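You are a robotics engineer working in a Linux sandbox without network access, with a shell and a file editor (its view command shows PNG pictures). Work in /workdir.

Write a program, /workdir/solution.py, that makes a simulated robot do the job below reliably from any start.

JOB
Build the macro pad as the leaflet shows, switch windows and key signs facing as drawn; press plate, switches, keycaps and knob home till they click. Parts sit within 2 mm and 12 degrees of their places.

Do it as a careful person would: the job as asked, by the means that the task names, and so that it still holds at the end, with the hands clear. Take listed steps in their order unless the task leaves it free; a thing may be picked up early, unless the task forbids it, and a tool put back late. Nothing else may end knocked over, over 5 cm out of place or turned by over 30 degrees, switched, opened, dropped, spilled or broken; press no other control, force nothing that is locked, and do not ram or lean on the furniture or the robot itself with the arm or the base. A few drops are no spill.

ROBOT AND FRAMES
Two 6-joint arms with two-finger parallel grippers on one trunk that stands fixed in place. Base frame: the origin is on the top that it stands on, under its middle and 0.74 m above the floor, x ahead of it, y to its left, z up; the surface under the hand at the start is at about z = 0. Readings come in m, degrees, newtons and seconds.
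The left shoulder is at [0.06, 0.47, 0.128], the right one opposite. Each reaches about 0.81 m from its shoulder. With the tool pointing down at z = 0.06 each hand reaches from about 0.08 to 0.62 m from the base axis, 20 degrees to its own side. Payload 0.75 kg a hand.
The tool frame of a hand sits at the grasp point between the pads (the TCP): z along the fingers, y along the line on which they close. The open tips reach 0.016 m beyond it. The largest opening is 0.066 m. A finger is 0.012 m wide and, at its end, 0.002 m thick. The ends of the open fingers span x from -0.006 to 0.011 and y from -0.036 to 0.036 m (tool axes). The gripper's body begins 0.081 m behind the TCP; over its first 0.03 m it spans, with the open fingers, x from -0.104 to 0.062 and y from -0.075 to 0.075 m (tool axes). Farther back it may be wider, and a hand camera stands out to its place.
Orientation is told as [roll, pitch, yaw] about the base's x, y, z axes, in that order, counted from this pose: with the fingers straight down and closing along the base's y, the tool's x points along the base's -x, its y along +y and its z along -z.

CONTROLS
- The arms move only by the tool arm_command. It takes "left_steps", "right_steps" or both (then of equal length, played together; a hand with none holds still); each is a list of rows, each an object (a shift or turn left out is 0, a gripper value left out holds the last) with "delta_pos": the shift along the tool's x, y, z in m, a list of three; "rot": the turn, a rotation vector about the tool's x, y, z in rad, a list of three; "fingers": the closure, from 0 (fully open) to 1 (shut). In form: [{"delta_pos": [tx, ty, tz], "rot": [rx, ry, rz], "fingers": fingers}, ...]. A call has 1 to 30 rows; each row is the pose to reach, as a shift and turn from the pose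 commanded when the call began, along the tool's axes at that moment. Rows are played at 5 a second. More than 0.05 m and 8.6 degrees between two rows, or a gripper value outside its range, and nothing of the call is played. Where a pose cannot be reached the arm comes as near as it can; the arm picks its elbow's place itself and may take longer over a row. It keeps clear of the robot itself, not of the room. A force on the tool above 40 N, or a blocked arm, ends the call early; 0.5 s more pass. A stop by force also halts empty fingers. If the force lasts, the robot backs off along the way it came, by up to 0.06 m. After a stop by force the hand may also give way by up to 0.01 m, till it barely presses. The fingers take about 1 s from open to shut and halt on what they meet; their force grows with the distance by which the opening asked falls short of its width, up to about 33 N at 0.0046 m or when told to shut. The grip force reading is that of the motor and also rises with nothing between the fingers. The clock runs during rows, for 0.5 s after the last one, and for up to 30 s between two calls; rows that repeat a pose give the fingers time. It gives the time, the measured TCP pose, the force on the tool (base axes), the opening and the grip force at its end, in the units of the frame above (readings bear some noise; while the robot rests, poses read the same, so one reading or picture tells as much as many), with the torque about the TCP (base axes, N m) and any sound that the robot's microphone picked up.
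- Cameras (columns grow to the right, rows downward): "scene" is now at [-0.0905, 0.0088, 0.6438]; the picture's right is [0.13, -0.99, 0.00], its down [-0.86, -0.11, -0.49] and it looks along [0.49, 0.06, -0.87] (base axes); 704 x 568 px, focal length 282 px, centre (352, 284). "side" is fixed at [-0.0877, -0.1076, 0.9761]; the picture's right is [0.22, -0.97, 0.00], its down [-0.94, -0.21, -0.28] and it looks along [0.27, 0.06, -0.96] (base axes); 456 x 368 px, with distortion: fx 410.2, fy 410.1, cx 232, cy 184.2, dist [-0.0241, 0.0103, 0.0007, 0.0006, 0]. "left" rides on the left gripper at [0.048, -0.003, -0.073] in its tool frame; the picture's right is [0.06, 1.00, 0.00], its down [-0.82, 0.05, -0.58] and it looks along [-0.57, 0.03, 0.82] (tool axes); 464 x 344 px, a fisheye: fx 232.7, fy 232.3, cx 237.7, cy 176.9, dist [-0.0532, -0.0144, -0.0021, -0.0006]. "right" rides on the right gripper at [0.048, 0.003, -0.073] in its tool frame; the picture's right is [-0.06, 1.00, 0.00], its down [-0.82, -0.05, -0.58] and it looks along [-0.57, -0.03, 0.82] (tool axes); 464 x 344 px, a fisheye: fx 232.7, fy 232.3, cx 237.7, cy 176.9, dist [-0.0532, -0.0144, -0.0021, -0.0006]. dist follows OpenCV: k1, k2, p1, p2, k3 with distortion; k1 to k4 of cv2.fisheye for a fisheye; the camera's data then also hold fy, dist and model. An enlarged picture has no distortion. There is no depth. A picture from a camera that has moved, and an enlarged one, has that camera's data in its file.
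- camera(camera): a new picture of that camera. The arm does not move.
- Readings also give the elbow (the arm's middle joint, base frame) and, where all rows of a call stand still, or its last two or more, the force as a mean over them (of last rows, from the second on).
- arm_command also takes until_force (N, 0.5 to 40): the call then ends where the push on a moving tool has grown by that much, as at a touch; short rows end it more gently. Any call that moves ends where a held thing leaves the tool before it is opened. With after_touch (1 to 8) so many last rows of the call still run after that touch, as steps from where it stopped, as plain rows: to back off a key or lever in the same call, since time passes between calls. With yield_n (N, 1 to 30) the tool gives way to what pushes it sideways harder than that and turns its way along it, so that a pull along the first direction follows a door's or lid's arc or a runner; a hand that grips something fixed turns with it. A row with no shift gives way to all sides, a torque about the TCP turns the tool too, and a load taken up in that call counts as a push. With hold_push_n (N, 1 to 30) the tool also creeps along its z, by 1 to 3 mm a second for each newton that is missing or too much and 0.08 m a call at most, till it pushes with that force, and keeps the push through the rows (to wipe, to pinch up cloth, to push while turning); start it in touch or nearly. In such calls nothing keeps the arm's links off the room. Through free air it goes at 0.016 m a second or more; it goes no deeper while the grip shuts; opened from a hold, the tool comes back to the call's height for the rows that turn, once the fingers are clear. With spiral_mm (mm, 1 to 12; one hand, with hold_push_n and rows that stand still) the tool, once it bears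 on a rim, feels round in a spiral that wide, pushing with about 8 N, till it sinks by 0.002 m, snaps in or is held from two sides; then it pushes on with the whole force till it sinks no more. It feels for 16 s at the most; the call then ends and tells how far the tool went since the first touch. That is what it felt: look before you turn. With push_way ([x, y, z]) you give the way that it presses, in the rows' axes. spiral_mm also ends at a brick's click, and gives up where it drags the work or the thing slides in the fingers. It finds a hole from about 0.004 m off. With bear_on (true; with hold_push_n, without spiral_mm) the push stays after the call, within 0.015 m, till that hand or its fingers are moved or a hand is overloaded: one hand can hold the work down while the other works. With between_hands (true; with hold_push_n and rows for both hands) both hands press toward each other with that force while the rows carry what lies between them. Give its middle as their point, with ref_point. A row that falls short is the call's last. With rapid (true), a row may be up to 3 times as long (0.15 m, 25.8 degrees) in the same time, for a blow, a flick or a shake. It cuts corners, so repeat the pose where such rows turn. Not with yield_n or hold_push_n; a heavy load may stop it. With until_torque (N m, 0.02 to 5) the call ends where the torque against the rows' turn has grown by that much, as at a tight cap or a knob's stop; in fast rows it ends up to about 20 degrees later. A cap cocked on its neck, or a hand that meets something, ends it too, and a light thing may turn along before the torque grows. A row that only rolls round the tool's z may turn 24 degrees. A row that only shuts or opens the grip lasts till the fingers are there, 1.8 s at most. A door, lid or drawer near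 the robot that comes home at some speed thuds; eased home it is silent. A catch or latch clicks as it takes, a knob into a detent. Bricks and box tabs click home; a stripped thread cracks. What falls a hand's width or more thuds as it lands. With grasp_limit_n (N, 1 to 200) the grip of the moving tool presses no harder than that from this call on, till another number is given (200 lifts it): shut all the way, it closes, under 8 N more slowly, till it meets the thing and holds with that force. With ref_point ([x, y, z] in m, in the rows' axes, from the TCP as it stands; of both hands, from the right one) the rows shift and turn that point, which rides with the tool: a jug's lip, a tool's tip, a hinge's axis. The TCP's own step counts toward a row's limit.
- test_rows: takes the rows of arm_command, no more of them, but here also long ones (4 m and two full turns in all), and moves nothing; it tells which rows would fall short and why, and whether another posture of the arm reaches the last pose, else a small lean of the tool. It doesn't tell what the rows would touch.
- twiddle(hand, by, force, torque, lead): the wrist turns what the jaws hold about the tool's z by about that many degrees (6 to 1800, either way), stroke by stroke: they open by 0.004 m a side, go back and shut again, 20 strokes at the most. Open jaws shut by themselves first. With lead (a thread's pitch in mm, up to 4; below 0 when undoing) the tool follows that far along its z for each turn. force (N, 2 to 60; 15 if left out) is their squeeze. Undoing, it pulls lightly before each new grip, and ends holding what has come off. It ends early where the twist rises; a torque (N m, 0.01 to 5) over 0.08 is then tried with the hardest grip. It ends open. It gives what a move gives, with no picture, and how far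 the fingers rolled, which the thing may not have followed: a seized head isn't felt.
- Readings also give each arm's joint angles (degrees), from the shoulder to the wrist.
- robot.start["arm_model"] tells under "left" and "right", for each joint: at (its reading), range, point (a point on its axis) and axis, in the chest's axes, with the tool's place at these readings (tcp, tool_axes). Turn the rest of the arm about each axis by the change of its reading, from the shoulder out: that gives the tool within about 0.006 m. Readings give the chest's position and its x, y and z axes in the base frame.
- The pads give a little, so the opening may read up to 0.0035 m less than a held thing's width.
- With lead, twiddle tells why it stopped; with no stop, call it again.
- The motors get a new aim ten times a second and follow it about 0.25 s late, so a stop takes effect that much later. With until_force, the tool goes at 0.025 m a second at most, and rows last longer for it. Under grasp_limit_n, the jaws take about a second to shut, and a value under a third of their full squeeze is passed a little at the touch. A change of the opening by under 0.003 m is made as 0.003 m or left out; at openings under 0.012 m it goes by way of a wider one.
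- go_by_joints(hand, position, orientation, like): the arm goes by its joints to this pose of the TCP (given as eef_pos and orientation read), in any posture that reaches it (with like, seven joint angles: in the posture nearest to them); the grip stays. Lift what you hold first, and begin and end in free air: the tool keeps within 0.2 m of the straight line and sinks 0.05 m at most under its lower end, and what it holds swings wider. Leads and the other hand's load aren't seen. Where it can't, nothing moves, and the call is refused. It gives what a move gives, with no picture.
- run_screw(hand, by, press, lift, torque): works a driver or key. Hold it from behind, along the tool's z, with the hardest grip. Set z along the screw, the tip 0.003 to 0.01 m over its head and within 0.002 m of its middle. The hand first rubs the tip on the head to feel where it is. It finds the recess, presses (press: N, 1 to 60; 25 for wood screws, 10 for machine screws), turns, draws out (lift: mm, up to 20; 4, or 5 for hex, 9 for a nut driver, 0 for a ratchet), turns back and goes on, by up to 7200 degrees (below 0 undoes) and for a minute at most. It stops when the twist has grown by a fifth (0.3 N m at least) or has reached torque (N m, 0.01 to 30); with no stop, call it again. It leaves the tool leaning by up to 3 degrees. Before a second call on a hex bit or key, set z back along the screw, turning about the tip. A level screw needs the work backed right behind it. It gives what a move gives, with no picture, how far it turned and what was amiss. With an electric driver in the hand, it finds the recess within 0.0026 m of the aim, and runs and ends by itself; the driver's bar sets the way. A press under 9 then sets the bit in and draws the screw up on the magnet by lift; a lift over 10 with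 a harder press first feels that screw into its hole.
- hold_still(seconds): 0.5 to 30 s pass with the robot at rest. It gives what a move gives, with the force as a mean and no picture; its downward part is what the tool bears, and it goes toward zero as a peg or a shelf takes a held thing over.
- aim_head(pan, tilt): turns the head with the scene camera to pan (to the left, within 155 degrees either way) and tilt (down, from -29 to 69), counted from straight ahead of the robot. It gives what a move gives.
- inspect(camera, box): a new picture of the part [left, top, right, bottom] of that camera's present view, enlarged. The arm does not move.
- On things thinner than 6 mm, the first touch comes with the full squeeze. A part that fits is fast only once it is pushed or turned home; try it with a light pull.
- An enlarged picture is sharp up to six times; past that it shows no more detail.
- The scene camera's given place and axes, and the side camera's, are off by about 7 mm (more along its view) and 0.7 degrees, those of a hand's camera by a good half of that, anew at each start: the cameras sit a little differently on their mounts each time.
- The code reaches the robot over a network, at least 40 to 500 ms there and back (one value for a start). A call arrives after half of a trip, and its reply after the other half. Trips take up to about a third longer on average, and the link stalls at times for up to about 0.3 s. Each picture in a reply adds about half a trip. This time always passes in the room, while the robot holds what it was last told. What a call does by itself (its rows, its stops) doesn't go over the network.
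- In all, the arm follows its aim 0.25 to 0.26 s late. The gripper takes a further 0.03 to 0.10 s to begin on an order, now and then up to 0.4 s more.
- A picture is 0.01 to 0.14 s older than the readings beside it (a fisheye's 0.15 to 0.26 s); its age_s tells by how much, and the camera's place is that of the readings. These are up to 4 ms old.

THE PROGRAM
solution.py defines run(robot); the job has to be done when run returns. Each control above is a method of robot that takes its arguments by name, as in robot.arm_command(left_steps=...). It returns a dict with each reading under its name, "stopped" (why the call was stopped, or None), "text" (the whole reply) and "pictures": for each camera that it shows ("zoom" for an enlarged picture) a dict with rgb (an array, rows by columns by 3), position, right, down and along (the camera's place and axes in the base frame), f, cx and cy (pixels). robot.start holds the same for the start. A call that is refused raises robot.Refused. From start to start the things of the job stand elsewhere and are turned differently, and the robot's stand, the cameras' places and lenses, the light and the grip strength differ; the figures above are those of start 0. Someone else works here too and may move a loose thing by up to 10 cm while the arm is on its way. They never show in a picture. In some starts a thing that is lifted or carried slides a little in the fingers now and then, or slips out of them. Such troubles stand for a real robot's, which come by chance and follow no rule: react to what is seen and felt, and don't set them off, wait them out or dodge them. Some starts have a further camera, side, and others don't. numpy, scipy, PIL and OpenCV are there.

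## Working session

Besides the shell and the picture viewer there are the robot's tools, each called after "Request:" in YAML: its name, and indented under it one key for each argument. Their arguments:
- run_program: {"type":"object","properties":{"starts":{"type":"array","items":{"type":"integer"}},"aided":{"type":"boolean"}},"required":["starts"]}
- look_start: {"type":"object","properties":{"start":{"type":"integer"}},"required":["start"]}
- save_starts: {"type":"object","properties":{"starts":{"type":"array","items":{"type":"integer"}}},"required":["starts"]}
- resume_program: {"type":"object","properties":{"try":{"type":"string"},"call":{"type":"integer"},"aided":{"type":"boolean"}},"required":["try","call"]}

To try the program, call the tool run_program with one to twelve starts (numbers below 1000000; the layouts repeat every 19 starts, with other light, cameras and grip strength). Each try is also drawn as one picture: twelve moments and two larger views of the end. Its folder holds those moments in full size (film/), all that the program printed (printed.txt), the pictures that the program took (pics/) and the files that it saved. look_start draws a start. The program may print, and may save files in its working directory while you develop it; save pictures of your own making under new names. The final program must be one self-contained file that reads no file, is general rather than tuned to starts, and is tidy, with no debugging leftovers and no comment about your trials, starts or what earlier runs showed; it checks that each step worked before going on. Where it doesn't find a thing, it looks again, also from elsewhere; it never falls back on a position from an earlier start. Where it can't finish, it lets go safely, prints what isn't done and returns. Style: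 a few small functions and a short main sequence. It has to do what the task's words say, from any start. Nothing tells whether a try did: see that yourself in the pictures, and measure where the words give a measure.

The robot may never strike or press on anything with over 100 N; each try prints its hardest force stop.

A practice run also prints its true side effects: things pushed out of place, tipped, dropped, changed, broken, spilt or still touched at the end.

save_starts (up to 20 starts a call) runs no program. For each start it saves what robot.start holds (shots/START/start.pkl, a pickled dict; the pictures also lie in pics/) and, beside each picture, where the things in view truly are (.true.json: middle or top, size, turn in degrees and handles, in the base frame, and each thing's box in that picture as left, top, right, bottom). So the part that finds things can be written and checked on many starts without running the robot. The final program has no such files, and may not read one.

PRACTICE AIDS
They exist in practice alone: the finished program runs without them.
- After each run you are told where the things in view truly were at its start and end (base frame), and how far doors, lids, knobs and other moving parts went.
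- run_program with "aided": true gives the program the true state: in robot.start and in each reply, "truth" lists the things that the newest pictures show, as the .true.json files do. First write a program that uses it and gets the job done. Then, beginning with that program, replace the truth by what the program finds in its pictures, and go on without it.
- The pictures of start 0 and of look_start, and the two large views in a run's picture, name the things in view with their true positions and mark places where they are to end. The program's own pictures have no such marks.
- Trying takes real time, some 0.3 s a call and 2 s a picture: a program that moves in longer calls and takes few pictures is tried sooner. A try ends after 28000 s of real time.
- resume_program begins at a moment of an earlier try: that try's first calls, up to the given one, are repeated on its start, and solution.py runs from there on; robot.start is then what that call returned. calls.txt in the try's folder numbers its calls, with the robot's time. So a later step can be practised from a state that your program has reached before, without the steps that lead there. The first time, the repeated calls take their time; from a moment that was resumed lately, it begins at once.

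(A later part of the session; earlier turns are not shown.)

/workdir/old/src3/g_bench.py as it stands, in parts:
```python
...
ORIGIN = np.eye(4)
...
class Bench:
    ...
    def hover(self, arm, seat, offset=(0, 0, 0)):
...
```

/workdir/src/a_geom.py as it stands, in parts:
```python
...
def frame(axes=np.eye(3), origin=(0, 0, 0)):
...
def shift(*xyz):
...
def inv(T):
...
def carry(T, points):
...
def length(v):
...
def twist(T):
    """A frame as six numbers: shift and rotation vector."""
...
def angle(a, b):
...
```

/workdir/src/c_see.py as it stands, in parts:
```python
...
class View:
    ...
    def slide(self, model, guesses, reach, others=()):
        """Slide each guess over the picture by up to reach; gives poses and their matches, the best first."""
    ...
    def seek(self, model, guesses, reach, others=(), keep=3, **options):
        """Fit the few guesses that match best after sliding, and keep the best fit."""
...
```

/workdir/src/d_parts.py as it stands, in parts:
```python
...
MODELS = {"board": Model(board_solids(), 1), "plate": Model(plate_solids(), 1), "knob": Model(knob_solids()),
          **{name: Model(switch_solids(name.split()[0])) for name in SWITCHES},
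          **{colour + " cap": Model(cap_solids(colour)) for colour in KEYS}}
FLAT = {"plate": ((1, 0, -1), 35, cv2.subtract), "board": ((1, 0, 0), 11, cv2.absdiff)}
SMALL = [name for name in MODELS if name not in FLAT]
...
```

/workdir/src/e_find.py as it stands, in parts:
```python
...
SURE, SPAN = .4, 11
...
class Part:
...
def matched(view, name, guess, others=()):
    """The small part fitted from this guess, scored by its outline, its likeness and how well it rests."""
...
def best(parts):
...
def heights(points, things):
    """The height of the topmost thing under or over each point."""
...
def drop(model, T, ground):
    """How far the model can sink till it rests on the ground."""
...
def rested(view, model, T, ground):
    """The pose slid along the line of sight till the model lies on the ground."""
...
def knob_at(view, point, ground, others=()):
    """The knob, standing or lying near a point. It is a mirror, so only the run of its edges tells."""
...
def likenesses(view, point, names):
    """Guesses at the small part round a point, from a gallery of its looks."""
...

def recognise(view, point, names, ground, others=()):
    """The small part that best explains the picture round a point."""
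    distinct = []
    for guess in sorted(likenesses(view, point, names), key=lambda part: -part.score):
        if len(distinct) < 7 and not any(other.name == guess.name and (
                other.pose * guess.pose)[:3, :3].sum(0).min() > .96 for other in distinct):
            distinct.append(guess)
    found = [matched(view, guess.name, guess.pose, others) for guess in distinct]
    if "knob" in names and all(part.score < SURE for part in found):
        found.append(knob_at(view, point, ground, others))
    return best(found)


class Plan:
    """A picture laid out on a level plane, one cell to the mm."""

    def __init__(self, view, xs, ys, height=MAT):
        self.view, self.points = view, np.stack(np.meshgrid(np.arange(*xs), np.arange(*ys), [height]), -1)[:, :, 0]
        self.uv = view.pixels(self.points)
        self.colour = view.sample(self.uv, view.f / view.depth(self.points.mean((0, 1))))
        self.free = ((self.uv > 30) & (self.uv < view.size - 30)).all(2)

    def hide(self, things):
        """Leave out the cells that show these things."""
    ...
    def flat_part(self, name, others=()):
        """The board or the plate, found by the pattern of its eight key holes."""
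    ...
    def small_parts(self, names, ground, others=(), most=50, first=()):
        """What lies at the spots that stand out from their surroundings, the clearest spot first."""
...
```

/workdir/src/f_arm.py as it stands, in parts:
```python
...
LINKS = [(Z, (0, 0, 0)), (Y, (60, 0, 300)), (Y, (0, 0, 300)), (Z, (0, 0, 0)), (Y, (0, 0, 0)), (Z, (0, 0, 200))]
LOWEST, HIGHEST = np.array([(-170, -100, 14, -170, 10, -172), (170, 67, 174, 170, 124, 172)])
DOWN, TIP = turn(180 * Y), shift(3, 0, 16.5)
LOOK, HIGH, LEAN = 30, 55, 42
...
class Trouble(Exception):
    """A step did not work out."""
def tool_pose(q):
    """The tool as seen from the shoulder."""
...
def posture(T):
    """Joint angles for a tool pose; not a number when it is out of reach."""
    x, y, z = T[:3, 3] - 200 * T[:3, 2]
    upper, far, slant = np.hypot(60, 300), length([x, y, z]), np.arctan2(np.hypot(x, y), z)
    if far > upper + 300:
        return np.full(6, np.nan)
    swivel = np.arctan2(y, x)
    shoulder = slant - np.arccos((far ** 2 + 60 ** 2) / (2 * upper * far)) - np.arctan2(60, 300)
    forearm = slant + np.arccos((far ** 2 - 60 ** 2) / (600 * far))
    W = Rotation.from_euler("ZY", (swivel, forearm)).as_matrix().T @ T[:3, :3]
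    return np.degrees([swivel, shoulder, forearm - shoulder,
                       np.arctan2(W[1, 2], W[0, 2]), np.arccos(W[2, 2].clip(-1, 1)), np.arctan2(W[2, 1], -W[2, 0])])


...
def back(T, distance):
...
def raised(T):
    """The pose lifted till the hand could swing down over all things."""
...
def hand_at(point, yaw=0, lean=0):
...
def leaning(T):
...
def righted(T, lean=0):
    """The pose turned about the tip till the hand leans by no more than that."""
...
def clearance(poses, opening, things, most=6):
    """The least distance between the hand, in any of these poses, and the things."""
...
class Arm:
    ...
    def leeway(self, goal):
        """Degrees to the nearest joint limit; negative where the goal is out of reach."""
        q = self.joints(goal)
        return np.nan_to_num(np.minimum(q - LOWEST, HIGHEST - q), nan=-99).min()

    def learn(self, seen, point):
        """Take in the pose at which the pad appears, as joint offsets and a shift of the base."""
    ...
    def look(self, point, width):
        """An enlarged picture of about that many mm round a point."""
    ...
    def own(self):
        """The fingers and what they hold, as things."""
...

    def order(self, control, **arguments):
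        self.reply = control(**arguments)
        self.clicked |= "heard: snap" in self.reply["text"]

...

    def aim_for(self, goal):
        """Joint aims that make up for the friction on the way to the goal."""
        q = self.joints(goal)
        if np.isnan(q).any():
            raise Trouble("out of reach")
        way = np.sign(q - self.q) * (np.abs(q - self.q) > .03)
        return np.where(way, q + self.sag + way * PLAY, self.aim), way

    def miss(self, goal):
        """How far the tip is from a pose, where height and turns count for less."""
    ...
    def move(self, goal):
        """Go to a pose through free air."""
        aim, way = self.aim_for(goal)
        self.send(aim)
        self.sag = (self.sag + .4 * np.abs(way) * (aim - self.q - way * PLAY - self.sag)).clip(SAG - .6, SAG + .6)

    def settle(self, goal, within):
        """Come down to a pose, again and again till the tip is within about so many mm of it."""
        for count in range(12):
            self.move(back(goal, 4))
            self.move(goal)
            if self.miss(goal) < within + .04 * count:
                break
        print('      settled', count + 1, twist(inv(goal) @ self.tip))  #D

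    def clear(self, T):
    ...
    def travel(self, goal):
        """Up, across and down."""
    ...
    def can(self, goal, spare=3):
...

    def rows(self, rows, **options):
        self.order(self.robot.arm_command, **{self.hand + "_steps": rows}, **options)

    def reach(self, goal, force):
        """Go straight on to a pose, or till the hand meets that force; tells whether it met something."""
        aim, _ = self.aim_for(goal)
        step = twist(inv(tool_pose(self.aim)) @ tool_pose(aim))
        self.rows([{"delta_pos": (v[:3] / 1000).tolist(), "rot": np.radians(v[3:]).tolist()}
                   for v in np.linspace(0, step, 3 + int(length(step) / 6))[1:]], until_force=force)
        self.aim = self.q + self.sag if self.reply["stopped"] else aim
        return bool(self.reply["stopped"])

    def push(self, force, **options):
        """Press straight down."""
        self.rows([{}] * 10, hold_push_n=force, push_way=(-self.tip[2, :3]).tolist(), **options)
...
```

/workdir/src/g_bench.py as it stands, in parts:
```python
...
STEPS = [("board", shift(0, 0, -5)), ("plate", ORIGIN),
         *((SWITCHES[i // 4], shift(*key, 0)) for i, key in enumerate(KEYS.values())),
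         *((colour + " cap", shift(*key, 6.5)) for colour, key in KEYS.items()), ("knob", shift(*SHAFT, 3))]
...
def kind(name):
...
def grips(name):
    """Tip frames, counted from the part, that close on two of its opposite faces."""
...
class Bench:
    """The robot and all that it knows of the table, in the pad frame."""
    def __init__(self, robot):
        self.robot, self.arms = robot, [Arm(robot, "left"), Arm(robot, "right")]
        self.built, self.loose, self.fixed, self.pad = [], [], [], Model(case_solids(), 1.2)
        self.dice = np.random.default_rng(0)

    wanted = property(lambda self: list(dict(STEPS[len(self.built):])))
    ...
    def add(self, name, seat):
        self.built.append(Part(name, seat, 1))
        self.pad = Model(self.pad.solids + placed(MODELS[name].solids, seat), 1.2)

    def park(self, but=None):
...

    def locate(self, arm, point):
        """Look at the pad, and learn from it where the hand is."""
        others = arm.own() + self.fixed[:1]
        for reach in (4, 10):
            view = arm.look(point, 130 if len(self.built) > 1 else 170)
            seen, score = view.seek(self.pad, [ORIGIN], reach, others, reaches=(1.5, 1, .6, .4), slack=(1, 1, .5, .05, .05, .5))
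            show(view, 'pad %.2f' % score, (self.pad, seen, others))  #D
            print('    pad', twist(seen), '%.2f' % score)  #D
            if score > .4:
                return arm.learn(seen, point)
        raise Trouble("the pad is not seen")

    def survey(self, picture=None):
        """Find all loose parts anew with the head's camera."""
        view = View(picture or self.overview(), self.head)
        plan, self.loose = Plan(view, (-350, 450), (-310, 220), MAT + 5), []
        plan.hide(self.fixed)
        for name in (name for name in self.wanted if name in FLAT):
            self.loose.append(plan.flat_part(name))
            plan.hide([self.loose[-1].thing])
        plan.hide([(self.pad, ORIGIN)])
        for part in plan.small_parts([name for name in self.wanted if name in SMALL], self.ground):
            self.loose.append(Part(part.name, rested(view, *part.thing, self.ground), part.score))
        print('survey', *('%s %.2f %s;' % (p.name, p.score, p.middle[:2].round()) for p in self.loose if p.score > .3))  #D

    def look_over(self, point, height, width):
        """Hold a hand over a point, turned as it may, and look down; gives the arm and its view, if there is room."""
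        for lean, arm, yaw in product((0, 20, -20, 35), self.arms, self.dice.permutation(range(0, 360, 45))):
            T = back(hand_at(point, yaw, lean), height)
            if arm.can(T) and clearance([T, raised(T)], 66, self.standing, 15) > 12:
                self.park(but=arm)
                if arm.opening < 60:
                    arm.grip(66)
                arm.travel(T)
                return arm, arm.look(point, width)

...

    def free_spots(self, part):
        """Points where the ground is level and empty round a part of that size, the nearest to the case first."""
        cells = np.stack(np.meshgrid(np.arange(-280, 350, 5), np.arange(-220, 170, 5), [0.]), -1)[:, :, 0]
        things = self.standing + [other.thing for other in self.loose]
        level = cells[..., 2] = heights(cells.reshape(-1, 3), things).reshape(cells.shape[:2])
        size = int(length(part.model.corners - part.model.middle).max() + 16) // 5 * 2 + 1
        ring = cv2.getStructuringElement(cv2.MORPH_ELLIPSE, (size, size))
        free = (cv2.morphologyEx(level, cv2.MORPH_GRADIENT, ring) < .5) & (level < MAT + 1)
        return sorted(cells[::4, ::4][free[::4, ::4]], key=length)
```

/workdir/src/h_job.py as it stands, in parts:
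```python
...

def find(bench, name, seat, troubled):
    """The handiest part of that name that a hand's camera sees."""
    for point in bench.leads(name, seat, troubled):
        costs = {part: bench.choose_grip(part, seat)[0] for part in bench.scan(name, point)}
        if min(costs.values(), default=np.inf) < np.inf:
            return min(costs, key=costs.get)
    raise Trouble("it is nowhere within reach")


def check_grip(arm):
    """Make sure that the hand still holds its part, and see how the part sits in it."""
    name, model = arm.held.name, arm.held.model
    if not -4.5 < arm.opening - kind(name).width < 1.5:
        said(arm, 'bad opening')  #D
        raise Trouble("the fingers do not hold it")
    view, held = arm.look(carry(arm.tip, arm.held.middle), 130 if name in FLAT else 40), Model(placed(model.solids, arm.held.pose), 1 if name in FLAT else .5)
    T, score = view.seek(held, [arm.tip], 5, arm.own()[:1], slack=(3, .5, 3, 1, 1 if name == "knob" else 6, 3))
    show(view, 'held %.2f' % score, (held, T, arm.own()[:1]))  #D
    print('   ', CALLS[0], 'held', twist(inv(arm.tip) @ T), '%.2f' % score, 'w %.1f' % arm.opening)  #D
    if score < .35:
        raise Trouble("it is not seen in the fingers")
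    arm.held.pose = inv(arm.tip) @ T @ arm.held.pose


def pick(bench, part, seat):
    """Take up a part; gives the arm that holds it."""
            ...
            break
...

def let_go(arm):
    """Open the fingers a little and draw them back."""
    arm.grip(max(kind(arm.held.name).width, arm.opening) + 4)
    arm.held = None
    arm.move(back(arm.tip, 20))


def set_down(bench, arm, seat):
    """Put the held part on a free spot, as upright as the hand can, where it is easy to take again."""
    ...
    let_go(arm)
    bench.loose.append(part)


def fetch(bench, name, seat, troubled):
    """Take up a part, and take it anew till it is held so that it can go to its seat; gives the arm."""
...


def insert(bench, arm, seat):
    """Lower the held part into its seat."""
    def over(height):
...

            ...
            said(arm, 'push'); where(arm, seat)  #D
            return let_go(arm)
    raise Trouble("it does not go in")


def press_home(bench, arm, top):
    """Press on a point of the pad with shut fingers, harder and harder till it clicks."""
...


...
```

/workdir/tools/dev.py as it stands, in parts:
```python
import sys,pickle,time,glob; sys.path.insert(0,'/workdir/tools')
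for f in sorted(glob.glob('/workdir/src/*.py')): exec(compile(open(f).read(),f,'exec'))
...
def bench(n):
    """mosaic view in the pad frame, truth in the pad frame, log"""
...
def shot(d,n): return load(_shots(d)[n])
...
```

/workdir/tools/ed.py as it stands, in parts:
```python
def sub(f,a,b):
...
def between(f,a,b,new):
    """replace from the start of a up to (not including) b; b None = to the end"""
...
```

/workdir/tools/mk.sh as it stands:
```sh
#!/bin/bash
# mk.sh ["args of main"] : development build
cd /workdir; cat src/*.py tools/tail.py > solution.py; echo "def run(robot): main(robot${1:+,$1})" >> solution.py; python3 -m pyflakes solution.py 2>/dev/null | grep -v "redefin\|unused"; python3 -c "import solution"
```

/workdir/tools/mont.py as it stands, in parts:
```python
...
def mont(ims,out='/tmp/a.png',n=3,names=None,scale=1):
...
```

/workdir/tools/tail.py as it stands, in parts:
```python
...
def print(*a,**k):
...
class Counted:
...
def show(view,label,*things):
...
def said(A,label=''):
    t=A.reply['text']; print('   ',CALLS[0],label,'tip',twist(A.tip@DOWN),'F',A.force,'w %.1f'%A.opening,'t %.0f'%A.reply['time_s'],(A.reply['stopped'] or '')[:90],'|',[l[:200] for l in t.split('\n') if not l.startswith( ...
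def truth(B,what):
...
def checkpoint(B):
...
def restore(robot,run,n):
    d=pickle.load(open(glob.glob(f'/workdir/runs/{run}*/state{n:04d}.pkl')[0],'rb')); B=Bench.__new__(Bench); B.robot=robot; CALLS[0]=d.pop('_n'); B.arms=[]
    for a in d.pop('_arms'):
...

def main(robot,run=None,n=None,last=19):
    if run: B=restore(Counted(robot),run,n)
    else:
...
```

```bash
cd /workdir; cp -r src old/src4; cat > /tmp/e.py <<'E'
import sys; sys.path.insert(0,'/workdir/tools')
from ed import *
f='f_arm.py'
sub(f,'(-170, -100, 14, -170','(-170, -100, 26, -170')
sub(f,'''    """Joint angles for a tool pose; not a number when it is out of reach."""''','''    """Joint angles for a tool pose, or for the nearest one within the arm's length."""''')
sub(f,'''np.hypot(60, 300), length([x, y, z]), np.arctan2(np.hypot(x, y), z)
    if far > upper + 300:
        return np.full(6, np.nan)
''','''np.hypot(60, 300), np.clip(length([x, y, z]), 70, 603), np.arctan2(np.hypot(x, y), z)
''')
sub(f,'np.nan_to_num(np.minimum(q - LOWEST, HIGHEST - q), nan=-99).min()','np.minimum(q - LOWEST, HIGHEST - q).min()')
sub(f,'''        if np.isnan(q).any():
            raise Trouble("out of reach")
''','')
between(f,'    def order(self','    def aim_for','''    def order(self, control, aim, **arguments):
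        """Call a control that sends the joints to that aim; tells whether it was stopped."""
        self.reply = control(**arguments)
        self.clicked |= "heard: snap" in self.reply["text"]
        self.aim = self.q + self.sag if self.reply["stopped"] or aim is None else aim
        return bool(self.reply["stopped"])

    def rows(self, aim, rows, **options):
        return self.order(self.robot.arm_command, aim, **{self.hand + "_steps": rows}, **options)

    def glide(self, aim, force):
        """Go in a straight line to these joint angles, or till the hand meets that force."""
        step = twist(inv(tool_pose(self.aim)) @ tool_pose(aim))
        return self.rows(aim, [{"delta_pos": (v[:3] / 1000).tolist(), "rot": np.radians(v[3:]).tolist()}
                               for v in np.linspace(0, step, min(31, 3 + int(length(step) / 6)))[1:]], until_force=force)

    def send(self, aim):
        """Go to these angles by the joints, or else in a straight line."""
        T = self.shoulder @ tool_pose(aim)
        like = np.insert(aim * ([-1, 1, 1, -1, 1, -1] if self.hand == "left" else 1), 2, 0)
        try:
            return self.order(self.robot.go_by_joints, aim, hand=self.hand, position=(T[:3, 3] / 1000).tolist(), like=like.tolist(),
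                              orientation=Rotation.from_matrix((T @ DOWN)[:3, :3]).as_euler("xyz", degrees=True).tolist())
        except self.robot.Refused:
            return self.glide(aim, 20)

''')
sub(f,'''        self.send(aim)
''','''        if self.send(aim):
            raise Trouble(self.reply["stopped"])
''')
sub(f,'''                break
        print('      settled''','''                break
            if self.miss(goal) > 3 and count > 1:
                raise Trouble("the hand does not get there")
        print('      settled''')
between(f,'    def rows(self, rows',None,'''    def reach(self, goal, force):
        """Go straight on to a pose, or till the hand meets that force; tells whether it met something."""
        return self.glide(self.aim_for(goal)[0], force)

    def push(self, force, **options):
        """Press straight down."""
        self.rows(None, [{}] * 10, hold_push_n=force, push_way=(-self.tip[2, :3]).tolist(), **options)

    def grip(self, opening):
        self.rows(self.aim, [{"fingers": float(1 - min(opening / 66, 1))}] * 2)
''')
f='g_bench.py'
sub(f,'''        self.dice = np.random.default_rng(0)
''','''        self.lost, self.tried, self.dice = [], [], np.random.default_rng(0)
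''')
sub(f,'''        self.built.append(Part(name, seat, 1))
''','''        self.built, self.lost, self.tried = self.built + [Part(name, seat, 1)], [], []
''')
between(f,'    def locate','    def survey','''    def locate(self, arm, point, others=()):
        """Look at the pad, and learn from it where the hand is; gives the view."""
        others = [*others, *arm.own(), self.fixed[0]]
        for reach in (4, 10):
            view = arm.look(point, 130 if len(self.built) > 1 else 170)
            seen, score = view.seek(self.pad, [ORIGIN], reach, others, reaches=(1.5, 1, .6, .4), slack=(1, 1, .5, .05, .05, .5))
            show(view, 'pad %.2f' % score, (self.pad, seen, others))  #D
            print('   ', CALLS[0], 'pad', twist(seen)[[0, 1, 2, 5]], '%.2f' % score)  #D
            if score > .4:
                arm.learn(seen, point)
                view.pose = inv(seen) @ view.pose
                return view
        raise Trouble("the pad is not seen")

''')
between(f,'    def look_over','    def free_spots','''    def hover(self, point, height):
        """Hold an open hand over a point, turned as it may; gives the arm, if there is room for one."""
        for lean, arm, yaw in product((0, 20, -20, 35), self.arms, self.dice.permutation(range(0, 360, 45))):
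            T = back(hand_at(point, yaw, lean), height)
            if arm.can(T) and clearance([T, raised(T)], 66, self.standing, 15) > 12:
                self.park(but=arm)
                if arm.opening < 60:
                    arm.grip(66)
                arm.travel(T)
                return arm

    def scan(self, name, point):
        """Find anew, with a hand's camera, what lies round a point; gives the parts of that name."""
        height, width = (80, 240) if name in FLAT else (45, 120)
        if not (arm := self.hover(point, height)):
            return []
        view, others = arm.look(point, width), arm.own()
        plan = Plan(view, *np.add.outer(point[:2], (-width / 2, width / 2)), point[2])
        plan.hide(others)
        if name in FLAT:
            found = [plan.flat_part(name, others)]
            self.loose = [part for part in self.loose if part.name != name]
        else:
            plan.hide(self.fixed)
            if (np.abs(point[:2]) < (85, 32)).all():
                cells = [point + (x, y, 0) for x in range(-30, 31, 15) for y in range(-30, 31, 15)]
                found = plan.small_parts([name], self.ground, others + [(self.pad, shift(-3 * Z))], 25, cells)
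            else:
                found = plan.small_parts(self.wanted, self.ground, others, 10, [point])
            found = [part for part in found if part.score > .33 and all(length(part.middle - other.middle) > 7 for other in self.built[2:])]
            found = [Part(part.name, rested(view, *part.thing, self.ground), part.score) for part in found]
            found = [part for part in found if length(part.middle - point) < 50]
            self.loose = [part for part in self.loose if length(part.middle - point) > 30
                          and all(length(part.middle - other.middle) > 14 for other in found)]
        show(view, ' '.join('%s %.2f' % (p.name[:5], p.score) for p in found), *((*p.thing, others) for p in found))  #D
        print('   ', CALLS[0], arm.hand, 'scan', point.round(), *('%s %.2f %s t%.0f;' % (p.name, p.score, p.middle.round(), angle(p.pose[:3, 2], Z)) for p in found))  #D
        self.loose += found
        return [part for part in found if part.name == name and part.score > SURE]

    def look_again(self, arm, part):
        """The part as the hand's camera sees it from close by."""
        view, others = arm.look(part.middle, 140 if part.name in FLAT else 55), arm.own()
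        if part.name in FLAT:
            seen = Part(part.name, *view.seek(part.model, [part.pose], 8, others, slack=(8, 4)))
        else:
            seen = recognise(view, part.middle, [part.name], self.ground, others, part)
        show(view, 'again %.2f' % seen.score, (*seen.thing, others))  #D
        print('   ', CALLS[0], 'again', twist(inv(part.pose) @ seen.pose), '%.2f' % seen.score, 't%.0f' % angle(seen.pose[:3, 2], Z))  #D
        if seen.score < .3:
            raise Trouble("it is not where it was seen")
        return seen

    def strain(self, arm, name, grip, seat):
        """How awkward it is to seat a part that is held like this; from 50 on it needs another grip."""
        T = shift(2 * Z) @ seat @ grip
        if leaning(grip) > 20 or not arm.can(T, 0):
            return 100
        return 20 * max(0, 1 - clearance([T], kind(name).width + 3, self.standing)) + 5 * max(0, 12 - arm.leeway(T))

    def choose_grip(self, part, seat):
        """The cheapest cost, arm and grip for a part; one that needs no second grip is far cheaper."""
        opening, options = kind(part.name).width + 8, [(np.inf, None, None)]
        near = [other.thing for other in self.loose if 11 < length(other.middle - part.middle) < 110]
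        for grip in grips(part.name):
            T = part.pose @ grip
            arms = [arm for arm in self.arms if leaning(T) < LEAN + 2 and arm.can(T, 0)]
            path = [back(T, d) for d in (0, 12, LOOK)]
            if arms and (room := clearance(path, opening, self.standing)) > -1.5:
                cost = (leaning(grip) + .3 * leaning(T) + 25 * max(0, 1 - room, 2 - clearance(path, opening, near))
                        + 60 * sum(length(twist(inv(T) @ other)) < 15 for other in self.tried))
                for arm in arms:
                    strain = self.strain(arm, part.name, grip, seat)
                    options.append((cost + (strain if strain < 35 else 100) + 3 * max(0, 10 - arm.leeway(T))
                                    + min(.2 * arm.miss(path[-1]), 10), arm, grip))
        return min(options, key=lambda option: option[0])

    def leads(self, name, seat):
        """Where to look for a part: where it was lost or seen, where a new survey shows one, and all over."""
        def named():
            parts = [part for part in self.loose if part.name == name and (part.score > SURE or name in FLAT)]
            parts.sort(key=lambda part: min(self.choose_grip(part, seat)[0], 300) - 100 * part.score)
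            return [part.middle for part in parts]
        while self.lost:
            yield self.lost.pop(0)
        yield from named()
        self.survey()
        yield from named()
        yield from sorted((part.middle for part in self.loose if part.score < .5 or part.name == "knob"), key=length)
        yield from sorted(map(self.under, product(range(-280, 421, 70), range(-280, 141, 70))), key=length)

    def under(self, point):
        """Where the middle of a part would be that lay under this point."""
        return np.r_[point[:2], heights(np.array([point]), self.ground) + 6]

''')
f='e_find.py'
between(f,'def recognise','class Plan','''def recognise(view, point, names, ground, others=(), expected=None):
    """The small part that best explains the picture round a point; an expected one is given the benefit of doubt."""
    distinct = []
    for guess in sorted(likenesses(view, point, names), key=lambda part: -part.score):
        if len(distinct) < 7 and not any(other.name == guess.name and (
                other.pose * guess.pose)[:3, :3].sum(0).min() > .96 for other in distinct):
            distinct.append(guess)
    found = [matched(view, guess.name, guess.pose, others) for guess in distinct]
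    if expected and found:
        found.append(matched(view, expected.name, view.slide(expected.model, [expected.pose], 10, others)[0][0], others))
        found[-1].score *= 1.15
    if "knob" in names and all(part.score < SURE for part in found):
        found.append(knob_at(view, point, ground, others))
    return best(found)


''')
f='h_job.py'
between(f,'def find(','def check_grip','''def find(bench, name, seat):
    """The handiest part of that name that a hand's camera sees."""
    for point in bench.leads(name, seat):
        costs = {part: bench.choose_grip(part, seat)[0] for part in bench.scan(name, point)}
        if min(costs.values(), default=np.inf) < np.inf:
            return min(costs, key=costs.get)
    raise Trouble("it is nowhere within reach")


''')
sub(f,'''    if not -4.5 < arm.opening - kind(name).width < 1.5:
        said(arm, 'bad opening')  #D
''','''    if not arm.holds():
        said(arm, 'bad opening')  #D
''')
sub(f,'if not arm.holds():','if not -4.5 < arm.opening - kind(name).width < 1.5:')
between(f,'def pick(','def let_go','''def approach(bench, part, seat):
    """Bring a hand before a part, till a close look confirms the grip; gives the arm, the grip and the part as seen."""
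    for count in range(4):
        cost, arm, grip = bench.choose_grip(part, seat)
        if not arm:
            raise Trouble("it cannot be gripped where it lies")
        print('   ', CALLS[0], 'grip', '%.0f' % cost, arm.hand, 'lean %.0f in part %.0f' % (leaning(part.pose @ grip), leaning(grip)))  #D
        if count and arm.miss(back(part.pose @ grip, LOOK)) < 10:
            break
        bench.park(but=arm)
        arm.grip(kind(part.name).width + 8)
        arm.travel(back(part.pose @ grip, LOOK))
        bench.tried.append(part.pose @ grip)
        seen = bench.look_again(arm, part)
        bench.tried.pop()
        part.pose = shift(-Z * np.clip(drop(*seen.thing, bench.ground), -4, 4) * (part.name in SMALL)) @ seen.pose
    return arm, grip, seen


def pick(bench, part, seat):
    """Take up a part; gives the arm that holds it."""
    arm, grip, seen = approach(bench, part, seat)
    goal = seen.pose @ grip
    bench.tried.append(goal)
    arm.settle(back(goal, 10), 1)
    if arm.reach(back(goal, 2.5), 8):
        said(arm, 'blocked')  #D
        raise Trouble("something is in the fingers' way")
    arm.move(goal)
    print('    miss', twist(inv(goal) @ arm.tip)[:3], arm.force)  #D
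    arm.grip(0)
    bench.loose.remove(part)
    arm.held = Part(part.name, inv(arm.tip) @ seen.pose, 1)
    arm.held.pose[1, 3] -= carry(arm.held.pose, kind(part.name).centre)[1]
    arm.move(shift(25 * Z) @ arm.tip)
    check_grip(arm)
    return arm


''')
between(f,'def let_go','def set_down','''def let_go(arm):
    """Open the fingers a little and draw them back."""
    arm.grip(max(kind(arm.held.name).width, arm.opening) + 4)
    arm.held = None
    arm.move(back(arm.tip, 25))


''')
sub(f,'''    let_go(arm)
    bench.loose.append(part)''','''    bench.loose.append(part)
    let_go(arm)''')
between(f,'def fetch','def insert','''def fetch(bench, name, seat):
    """Take up a part, and take it anew till it is held so that it can go to its seat; gives the arm."""
    for _ in range(6):
        arm = pick(bench, find(bench, name, seat), seat)
        checkpoint(bench)  #D
        if bench.strain(arm, name, inv(arm.held.pose), seat) < 50:
            return arm
        set_down(bench, arm, seat)
    raise Trouble("it cannot be gripped the right way")


''')
sub(f,'''            return let_go(arm)
''','''            bench.lost = [bench.under(seat[:3, 3])]
            return let_go(arm)
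''')
between(f,'def press_home',None,'''def in_seat(bench, arm, name, seat):
    """Whether a look shows the part in its seat, be it pressed home or not."""
    model, guess = MODELS[name], shift(Z * kind(name).loose * (not arm.clicked)) @ seat
    view, others = bench.locate(arm, seat[:3, 3], [(model, guess)]), arm.own() + [(bench.pad, ORIGIN)]
    T, score = view.seek(model, [guess], 3, others, slack=(1, 2))
    off = twist(inv(guess) @ T)
    show(view, 'seat %.2f' % score, (model, T, others))  #D
    print('   ', CALLS[0], 'seated', off, '%.2f' % score, 'clicked', arm.clicked)  #D
    return score > .45 and length(off / [2.5, 2.5, 4, 8, 8, 10]) < 1


def press_home(arm, top):
    """Press on a point of the pad with shut fingers, harder and harder till it clicks."""
    goal = shift(top) @ frame(righted(arm.tip)[:3, :3])
    arm.move(back(goal, 15))
    arm.grip(0)
    arm.settle(back(goal, 6), .7)
    arm.reach(back(goal, -4), 4)
    said(arm, 'touch')  #D
    for force in (12, 20, 30):
        if not arm.clicked:
            arm.push(force)
            said(arm, 'press %d' % force)  #D
    if not arm.clicked:
        arm.reach(back(arm.tip, -8), 12)
        said(arm, 'press hard')  #D
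    arm.move(back(goal, 25))


def recover(bench, seat):
    """Lift the hands out of the work; put down what they still hold, or note where it fell."""
    for arm in bench.arms:
        if arm.held and arm.opening < kind(arm.held.name).width / 2:
            near = [x for x in (-55, 0, 55) if length(arm.tip[:2, 3] - (x, 0)) < 120 and arm.held.name in SMALL]
            arm.held, bench.lost = None, [bench.under(point) for point in (arm.tip[:3, 3], *((x, 0) for x in near))]
        if arm.tip[2, 3] < HIGH - 15:
            arm.move(back(arm.tip, 15))
        if arm.held:
            set_down(bench, arm, seat)


def install(bench, name, seat):
    """Fit one part; after any trouble, go on from what a new look shows."""
    top, presses = kind(name).top, 0
    for attempt in range(8):
        print('=== step', len(bench.built), name, 'attempt', attempt, 'call', CALLS[0])  #D
        try:
            recover(bench, seat)
            arm = bench.lost and bench.hover(seat[:3, 3], 35)
            if not (arm and in_seat(bench, arm, name, seat)):
                arm = fetch(bench, name, seat)
                arm.clicked = False
                insert(bench, arm, seat)
                if not (in_seat(bench, arm, name, seat) or arm.clicked):
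                    raise Trouble("it is not in its seat")
            if top and not arm.clicked:
                press_home(arm, carry(seat, top))
                presses += 1
                if not arm.clicked and presses < 3:
                    raise Trouble("it has not clicked")
            for arm in bench.arms:
                arm.clicked = False
            return bench.add(name, seat)
        except (Trouble, bench.robot.Refused) as trouble:
            print(f"{name}: {trouble}")
    raise Trouble(f"the {name} could not be fitted")
''')
s=open('/workdir/tools/tail.py').read()
s=s.replace("def main(robot,run=None,n=None,last=19):\n    if run: B=restore(Counted(robot),run,n)","def main(robot,run=None,n=None,last=19,first=()):\n    if run:\n        B=restore(Counted(robot),run,n); k=len(B.built); STEPS[k:]=[STEPS[i] for i in first]+[s for i,s in enumerate(STEPS) if i>=k and i not in first]")
s=s.replace("B=Bench.__new__(Bench);","B=Bench.__new__(Bench); B.lost=[]; B.tried=[];")
s=s.replace("""'tip',twist(A.tip@DOWN),'F',A.force,'w %.1f'%A.opening,'t %.0f'%A.reply['time_s'],(A.reply['stopped'] or '')[:90],'|',[""","""'tip',A.tip[:3,3],'F',A.force,'w %.1f'%A.opening,'t %.0f'%A.reply['time_s'],(A.reply['stopped'] or '').replace('the force on the tool changed by as much as was asked','F')[:50],*[""")
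open('/workdir/tools/tail.py','w').write(s)
E
python3 /tmp/e.py; tools/mk.sh "run='025',n=202,first=[10,18,3,11],last=7"
```

```text
(no output)
```

Request:
resume_program:
  try: "025_start1"
  call: 202

```text
start 1: the program ran to its end; ended at 701 s after 285 calls; force stops 1, the hardest at 40 N; side effects: none; picture: runs/027_start1/film.png
truly, at the start (base frame, m): green circuit board middle [0.178, 0.251, 0.02], turned -161.0 degrees; brass switch plate middle [0.35, 0.245, 0.018], turned -90.0 degrees; red pad switch middle [0.361, 0.052, 0.019], turned -53.0 degrees; red pad switch middle [0.434, 0.133, 0.009], turned -47.0 degrees; red pad switch middle [0.41, -0.068, 0.019], turned -98.0 degrees; red pad switch middle [0.405, -0.308, 0.008], turned 7.0 degrees; blue pad switch middle [0.41, -0.105, 0.019], turned 162.0 degrees; blue pad switch middle [0.334, -0.063, 0.019], turned 62.0 degrees; blue pad switch middle [0.378, -0.043, 0.019], turned 152.0 degrees; blue pad switch middle [0.321, -0.172, 0.017], turned -10.0 degrees; white pad keycap middle [0.222, 0.097, 0.016], turned -90.0 degrees; green pad keycap middle [0.17, -0.143, 0.006], turned -78.0 degrees; teal pad keycap middle [0.162, -0.286, 0.006], turned -145.0 degrees; purple pad keycap middle [0.122, -0.094, 0.006], turned -178.0 degrees; red pad keycap middle [0.301, -0.298, 0.006], turned -131.0 degrees; yellow pad keycap middle [0.21, -0.19, 0.016], turned -159.0 degrees
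truly, at the end (base frame, m): green circuit board middle [0.291, 0.05, 0.033], turned -90.0 degrees; brass switch plate middle [0.291, 0.049, 0.028], turned -90.0 degrees; red pad switch middle [0.281, 0.111, 0.03], turned -91.0 degrees; red pad switch middle [0.434, 0.133, 0.009], turned -47.0 degrees; red pad switch middle [0.281, 0.092, 0.03], turned -90.0 degrees; red pad switch middle [0.405, -0.308, 0.008], turned 7.0 degrees; blue pad switch middle [0.41, -0.105, 0.019], turned 162.0 degrees; blue pad switch middle [0.334, -0.063, 0.019], turned 62.0 degrees; blue pad switch middle [0.378, -0.043, 0.019], turned 152.0 degrees; blue pad switch middle [0.321, -0.172, 0.017], turned -10.0 degrees; white pad keycap middle [0.281, 0.111, 0.041], turned -91.0 degrees; green pad keycap middle [0.281, 0.092, 0.041], turned -90.0 degrees; teal pad keycap middle [0.162, -0.286, 0.006], turned -145.0 degrees; purple pad keycap middle [0.122, -0.094, 0.006], turned -178.0 degrees; red pad keycap middle [0.301, -0.298, 0.006], turned -131.0 degrees; yellow pad keycap middle [0.21, -0.19, 0.016], turned -159.0 degrees
Done 7 calls 487 cpu 45
```

```bash
cd /workdir; cut -c1-170 runs/027_start1/log.txt
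```

```text
== checkpoint 202 built 3 cpu 1
=== step 3 white cap attempt 0 call 202
    206 left scan [-47. -68. -13.] white cap 0.65 [-46. -67. -14.] t0;
    206 grip 2 left lean 0 in part 0
    209 again [ 0.07 -0.07  0.31 -0.3   1.08  0.12] 0.59 t1
    209 grip 1 left lean 1 in part 0
      settled 1 [ 0.19 -0.19  0.11  0.12 -0.03  0.34]
    miss [-0.06  0.68  0.7 ] [-0.4 -0.8  1.9]
    216 held [ 1.14  0.11 -1.92  0.1  -0.92 -0.04] 0.47 w 16.7
== checkpoint 216 built 3 cpu 10
    221 held [-0.3  -0.07  1.07  0.73  0.8  -0.05] 0.41 w 16.7
    222 pad [ 0.93 -0.34  0.51 -0.02] 0.65
      settled 3 [-0.19 -0.36 -0.5   0.23 -0.28 -0.06]
    229 reach tip [-61.64  -9.02   7.92] F [ 0.6 -0.7  3.4] w 16.7 t 356 stopped in row 3 (left hand): F; the commanded pos
    part off [ 0.22 -0.03  1.9  -0.13 -0.04 -0.17]
    230 push tip [-61.87  -8.71   7.21] F [-2.4  3.8 12.1] w 16.7 t 359 
    part off [-0.01  0.28  1.19 -0.03 -0.24 -0.07]
    233 pad [-0.12  0.26 -0.14  0.05] 0.63
    233 seated [ 0.25 -0.04  0.81  0.36  0.02 -0.61] 0.78 clicked False
      settled 1 [ 0.25  0.07 -0.45 -0.17 -0.18 -0.16]
    238 touch tip [-61.22  -9.73  17.06] F [ 2.2 -2.7  4.7] w 0.0 t 369 stopped in row 3 (left hand): F; the commanded pos
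    239 press 12 tip [-60.88  -9.66  16.84] F [-2.   4.1 12.9] w 0.0 t 371 
    240 press 20 tip [-58.78  -9.6   15.95] F [-2.2  2.8 21.9] w 0.0 t 374 
   STOP 241 arm_command stopped in row 5 (left hand): the force on the tool passed its limit at 40 N (the readings are from after the stop); the commanded pose is now the
    241 press 30 tip [-54.28  -8.99  17.16] F [ 0.3 -1.5  0.5] w 0.0 t 376 stopped in row 5 (left hand): the force on the too stops so far: 1, the hardest at 40 N
    242 press hard tip [-52.76  -9.18  15.86] F [-1.2  1.8  3.6] w 0.0 t 377 stopped in row 4 (left hand): F; the commanded pos stops so far: 1, the hardest at 40 N
white cap: it has not clicked
=== step 3 white cap attempt 1 call 243
    246 pad [0.07 0.2  0.01 0.04] 0.70
    246 seated [-0.32 -0.21  0.35 -0.02  0.56 -1.16] 0.80 clicked False
      settled 1 [-0.18  0.22 -0.43  0.13  0.1  -0.12]
    251 touch tip [-61.25  -9.24  17.15] F [-0.4  0.9  1.9] w 0.0 t 389 stopped in row 3 (left hand): F; the commanded pos stops so far: 1, the hardest at 40 N
    252 press 12 tip [-60.82  -9.09  16.85] F [-2.1  3.3 12.3] w 0.0 t 392  stops so far: 1, the hardest at 40 N
   HEARD 253 heard: snap
    253 press 20 tip [-60.05  -9.36  15.56] F [-3.6  5.7 21.4] w 0.0 t 394  stops so far: 1, the hardest at 40 N
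== checkpoint 254 built 4 cpu 11
=== step 4 knob attempt 0 call 254
    259 left scan [-41.  74. -12.] knob 0.55 [-43.  72. -12.] t0;
    259 grip 2 left lean 0 in part 0
    262 again [ 0.48  0.45 -0.36  0.    0.    0.  ] 0.61 t0
    262 grip 0 left lean 0 in part 0
      settled 1 [-0.07 -0.48  0.34 -0.14  0.12 -0.2 ]
    miss [0.52 0.04 0.7 ] [ 2.6 -1.6  1.8]
    269 held [ 0.46 -0.1  -0.42  0.71 -0.32 -2.46] 0.60 w 16.7
== checkpoint 269 built 4 cpu 18
    275 held [ 0.03  0.03  0.   -0.24  0.16  2.01] 0.57 w 16.7
    276 pad [-0.04  1.11  0.11 -0.06] 0.67
      settled 1 [ 0.15 -0.11 -0.36  0.05 -0.13 -0.09]
    279 reach tip [10.13 12.13  8.96] F [ 0.7 -0.5  3.1] w 16.7 t 428 stopped in row 4 (left hand): F; the commanded pos stops so far: 1, the hardest at 40 N
    part off [ 0.67  0.18  1.28  0.03  0.03 -0.17]
    280 push tip [10.42 11.81  8.46] F [-2.   6.7 12.2] w 16.7 t 431  stops so far: 1, the hardest at 40 N
    part off [ 0.99 -0.14  0.79  0.03 -0.27 -0.19]
    283 pad [-0.07 -0.04 -0.21  0.12] 0.66
    283 seated [-0.16 -0.1  -0.74 -0.6   1.43 -3.62] 0.74 clicked False
      settled 7 [-0.18 -0.61  0.27  0.22  0.26 -0.16]
    300 touch tip [10.06 12.76 19.13] F [-0.5  1.3  2.9] w 0.0 t 452 stopped in row 3 (left hand): F; the commanded pos stops so far: 1, the hardest at 40 N
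    301 press 12 tip [10.09 13.85 19.05] F [-2.   3.  12.3] w 0.0 t 454  stops so far: 1, the hardest at 40 N
   HEARD 302 heard: snap
    302 press 20 tip [ 9.98 14.16 18.06] F [-2.9  5.2 20.6] w 0.0 t 457  stops so far: 1, the hardest at 40 N
== checkpoint 303 built 5 cpu 19
=== step 5 red switch attempt 0 call 303
    311 right scan [118. 122. -10.] red switch 0.73 [118. 120. -10.] t2; blue switch 0.73 [156. 120. -10.] t1; blue switch 0.52 [ 94.  88. -10.] t0;
    311 grip 25 right lean 14 in part 12
    318 again [-0.16 -0.61  0.19  1.15 -2.31  0.36] 0.46 t1
    318 grip 21 right lean 11 in part 12
      settled 1 [ 0.61 -0.14 -0.05  0.15 -0.04 -0.11]
    miss [ 0.58  0.29 -0.24] [0.3 0.3 1.9]
    325 held [ 0.38 -0.21  0.54 -0.51  0.15 -0.03] 0.82 w 14.4
== checkpoint 325 built 5 cpu 24
    331 held [-0.05  0.01  0.11 -0.23 -0.2  -0.19] 0.78 w 14.4
    332 pad [ 0.64 -0.55  0.57 -0.47] 0.63
      settled 10 [-0.37  0.01  0.45  0.01  0.16 -0.08]
    353 reach tip [-42.46 -10.01   2.2 ] F [-1.4 -2.1 -2.9] w 14.4 t 515 stopped in row 4 (right hand): F; the commanded po stops so far: 1, the hardest at 40 N
    part off [ 0.63 -0.7   2.36  0.21 -0.04  0.26]
   STOP 354 arm_command stopped in row 8 (right hand): it sank and bears again, or is held from two sides; the commanded pose is now the measured one
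   HEARD 354 heard: snap
    354 spiral tip [-42.97  -9.69   0.21] F [2.8 4.6 5.8] w 14.4 t 517 stopped in row 8 (right hand): it sank and bears a the right tool went since the first touch: [0.00
    part off [ 0.13 -0.37  0.38  0.3  -0.04  0.15]
    355 push tip [-43.33  -9.66   0.27] F [-1.4 -4.1 13.4] w 14.4 t 520  stops so far: 1, the hardest at 40 N
    part off [-0.23 -0.34  0.43  0.51  0.66  0.24]
    358 pad [ 0.07 -0.11 -0.23  0.02] 0.65
    358 seated [ 0.09 -0.15 -0.14 -0.55  0.08  0.57] 0.68 clicked True
== checkpoint 358 built 6 cpu 25
=== step 6 green cap attempt 0 call 358
    365 right scan [ 193. -121.  -24.] green cap 0.74 [ 193. -120.  -24.] t179;
    365 grip 257 right lean 41 in part 138
    370 again [ 0.78 -0.46  0.74 -0.43  1.22 -0.25] 0.72 t180
    370 grip 256 right lean 36 in part 144
      settled 2 [ 0.79 -0.2  -0.33  0.14 -0.08  0.32]
    miss [ 0.58  0.03 -0.14] [0.3 1.1 1.8]
    379 held [-0.44 -0.26 -0.24 -0.04 -0.13 -0.25] 0.66 w 16.7
== checkpoint 379 built 6 cpu 29
    379 set down [   4.17   80.01   -9.95 -141.79   -0.32  110.88] tilt 104 [195.79 183.19 183.19 191.59 183.19 183.19 204.19 187.39 183.19 191.59]
      settled 1 [-1.83 -0.11  0.84 -0.01 -0.23 -0.  ]
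    387 landed tip [ -2.41  80.52 -13.14] F [-0.8 -0.4  0.9] w 16.7 t 567 stopped in row 4 (right hand): F; the commanded po stops so far: 1, the hardest at 40 N
    part off [ 0.41 -0.25  1.41  0.11 -0.32  0.08]
    398 left scan [ -1.  80. -11.] green cap 0.62 [  1.  81. -11.] t107;
    398 grip 184 left lean 41 in part 66
    405 again [ -0.43  -1.2    0.04  -2.12  -5.31 -16.13] 0.28 t102
green cap: it is not where it was seen
=== step 6 green cap attempt 1 call 405
    413 left scan [  1.  81. -11.] green cap 0.65 [  2.  81. -11.] t106;
    413 grip 185 left lean 40 in part 66
    420 again [ 1.31  0.43 -0.49  0.39 -0.28 -0.27] 0.40 t106
    420 grip 179 left lean 40 in part 66
      settled 3 [-0.62  0.23 -0.84 -0.18  0.02 -0.06]
    miss [-0.7  -0.18 -0.4 ] [-2.7  2.5  1.4]
    431 held [-0.38  0.02  1.41 -0.27  6.41 -0.02] 0.58 w 16.7
== checkpoint 431 built 6 cpu 38
    431 set down [  0.    79.42 -16.47  -0.1   30.62 177.38] tilt 20 [40.76 61.4  39.31 41.83 41.9  44.39 45.48 44.99 86.31 64.23]
      settled 1 [ 0.14  0.3  -0.08 -0.11  0.17  0.06]
    439 landed tip [  1.05  81.82 -13.48] F [-0.5  1.9  0.3] w 16.7 t 638 stopped in row 4 (left hand): F; the commanded pos stops so far: 1, the hardest at 40 N
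    part off [-1.08 -0.27  1.72 -0.16  0.33  0.07]
    447 left scan [ -0.  81. -11.] green cap 0.83 [ -0.  78. -14.] t1;
    447 grip 32 left lean 7 in part 6
    450 again [ 0.29  0.3   0.23  0.8   0.3  -0.62] 0.92 t1
    450 grip 32 left lean 13 in part 12
      settled 2 [ 0.53  0.23 -2.11 -0.03  0.23 -0.07]
    miss [ 0.51 -0.62 -0.66] [ 0.2 -1.4  1.4]
    459 held [-0.28  0.03  0.14 -0.39  0.02  0.68] 0.76 w 16.3
== checkpoint 459 built 6 cpu 44
    465 held [-0.28  0.04  0.73 -0.5   0.76 -0.15] 0.84 w 16.3
    466 pad [-0.56 -0.76 -0.02  0.1 ] 0.56
      settled 2 [ 0.28 -0.23 -0.51  0.14 -0.11 -0.04]
    471 reach tip [-41.51  -8.63  10.62] F [-1.5  2.2 -0.6] w 16.3 t 678 stopped in row 4 (left hand): F; the commanded pos stops so far: 1, the hardest at 40 N
    part off [ 0.93  0.84  1.09  0.12 -0.19 -0.17]
    472 push tip [-41.72  -8.84   8.91] F [-6.1 11.4 14.3] w 16.3 t 680  stops so far: 1, the hardest at 40 N
    part off [ 0.71  0.62 -0.62  0.02 -0.1   0.01]
    475 pad [ 0.61  0.23 -0.58 -0.01] 0.59
    475 seated [-0.3   0.18 -0.36 -0.05  0.95 -0.52] 0.78 clicked False
      settled 2 [ 0.43  0.1  -0.25  0.03  0.1   0.01]
    482 touch tip [-43.74 -10.95  17.72] F [-0.6  0.9  0.2] w 0.0 t 693 stopped in row 3 (left hand): F; the commanded pos stops so far: 1, the hardest at 40 N
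   HEARD 483 heard: snap
    483 press 12 tip [-43.12  -9.96  16.57] F [-1.7  2.2 11.5] w 0.0 t 695  stops so far: 1, the hardest at 40 N
== checkpoint 484 built 7 cpu 45
Done 7 calls 487 cpu 45
```

```bash
cd /workdir; cat > /tmp/m.py <<'E'
exec(open('/workdir/tools/dev.py').read())
ims=[]
for n in (209,216,221,370,379,398,405,420,431,269,283,459):
    p=shot('runs/027_start1',n); im=p['rgb']; h,w=im.shape[:2]; r=int(h*(.18 if n in(398,283) else .33))
    o=cv2.imread(sorted(glob.glob('runs/027_start1/v%04d*'%n))[-1])[...,::-1]
    ims+=[cv2.resize(i[h//2-r:h//2+r,w//2-r:w//2+r],(300,300),interpolation=cv2.INTER_CUBIC) for i in(im,o)]
mont(ims,n=6)
E
python3 /tmp/m.py
```

```text
(no output)
```

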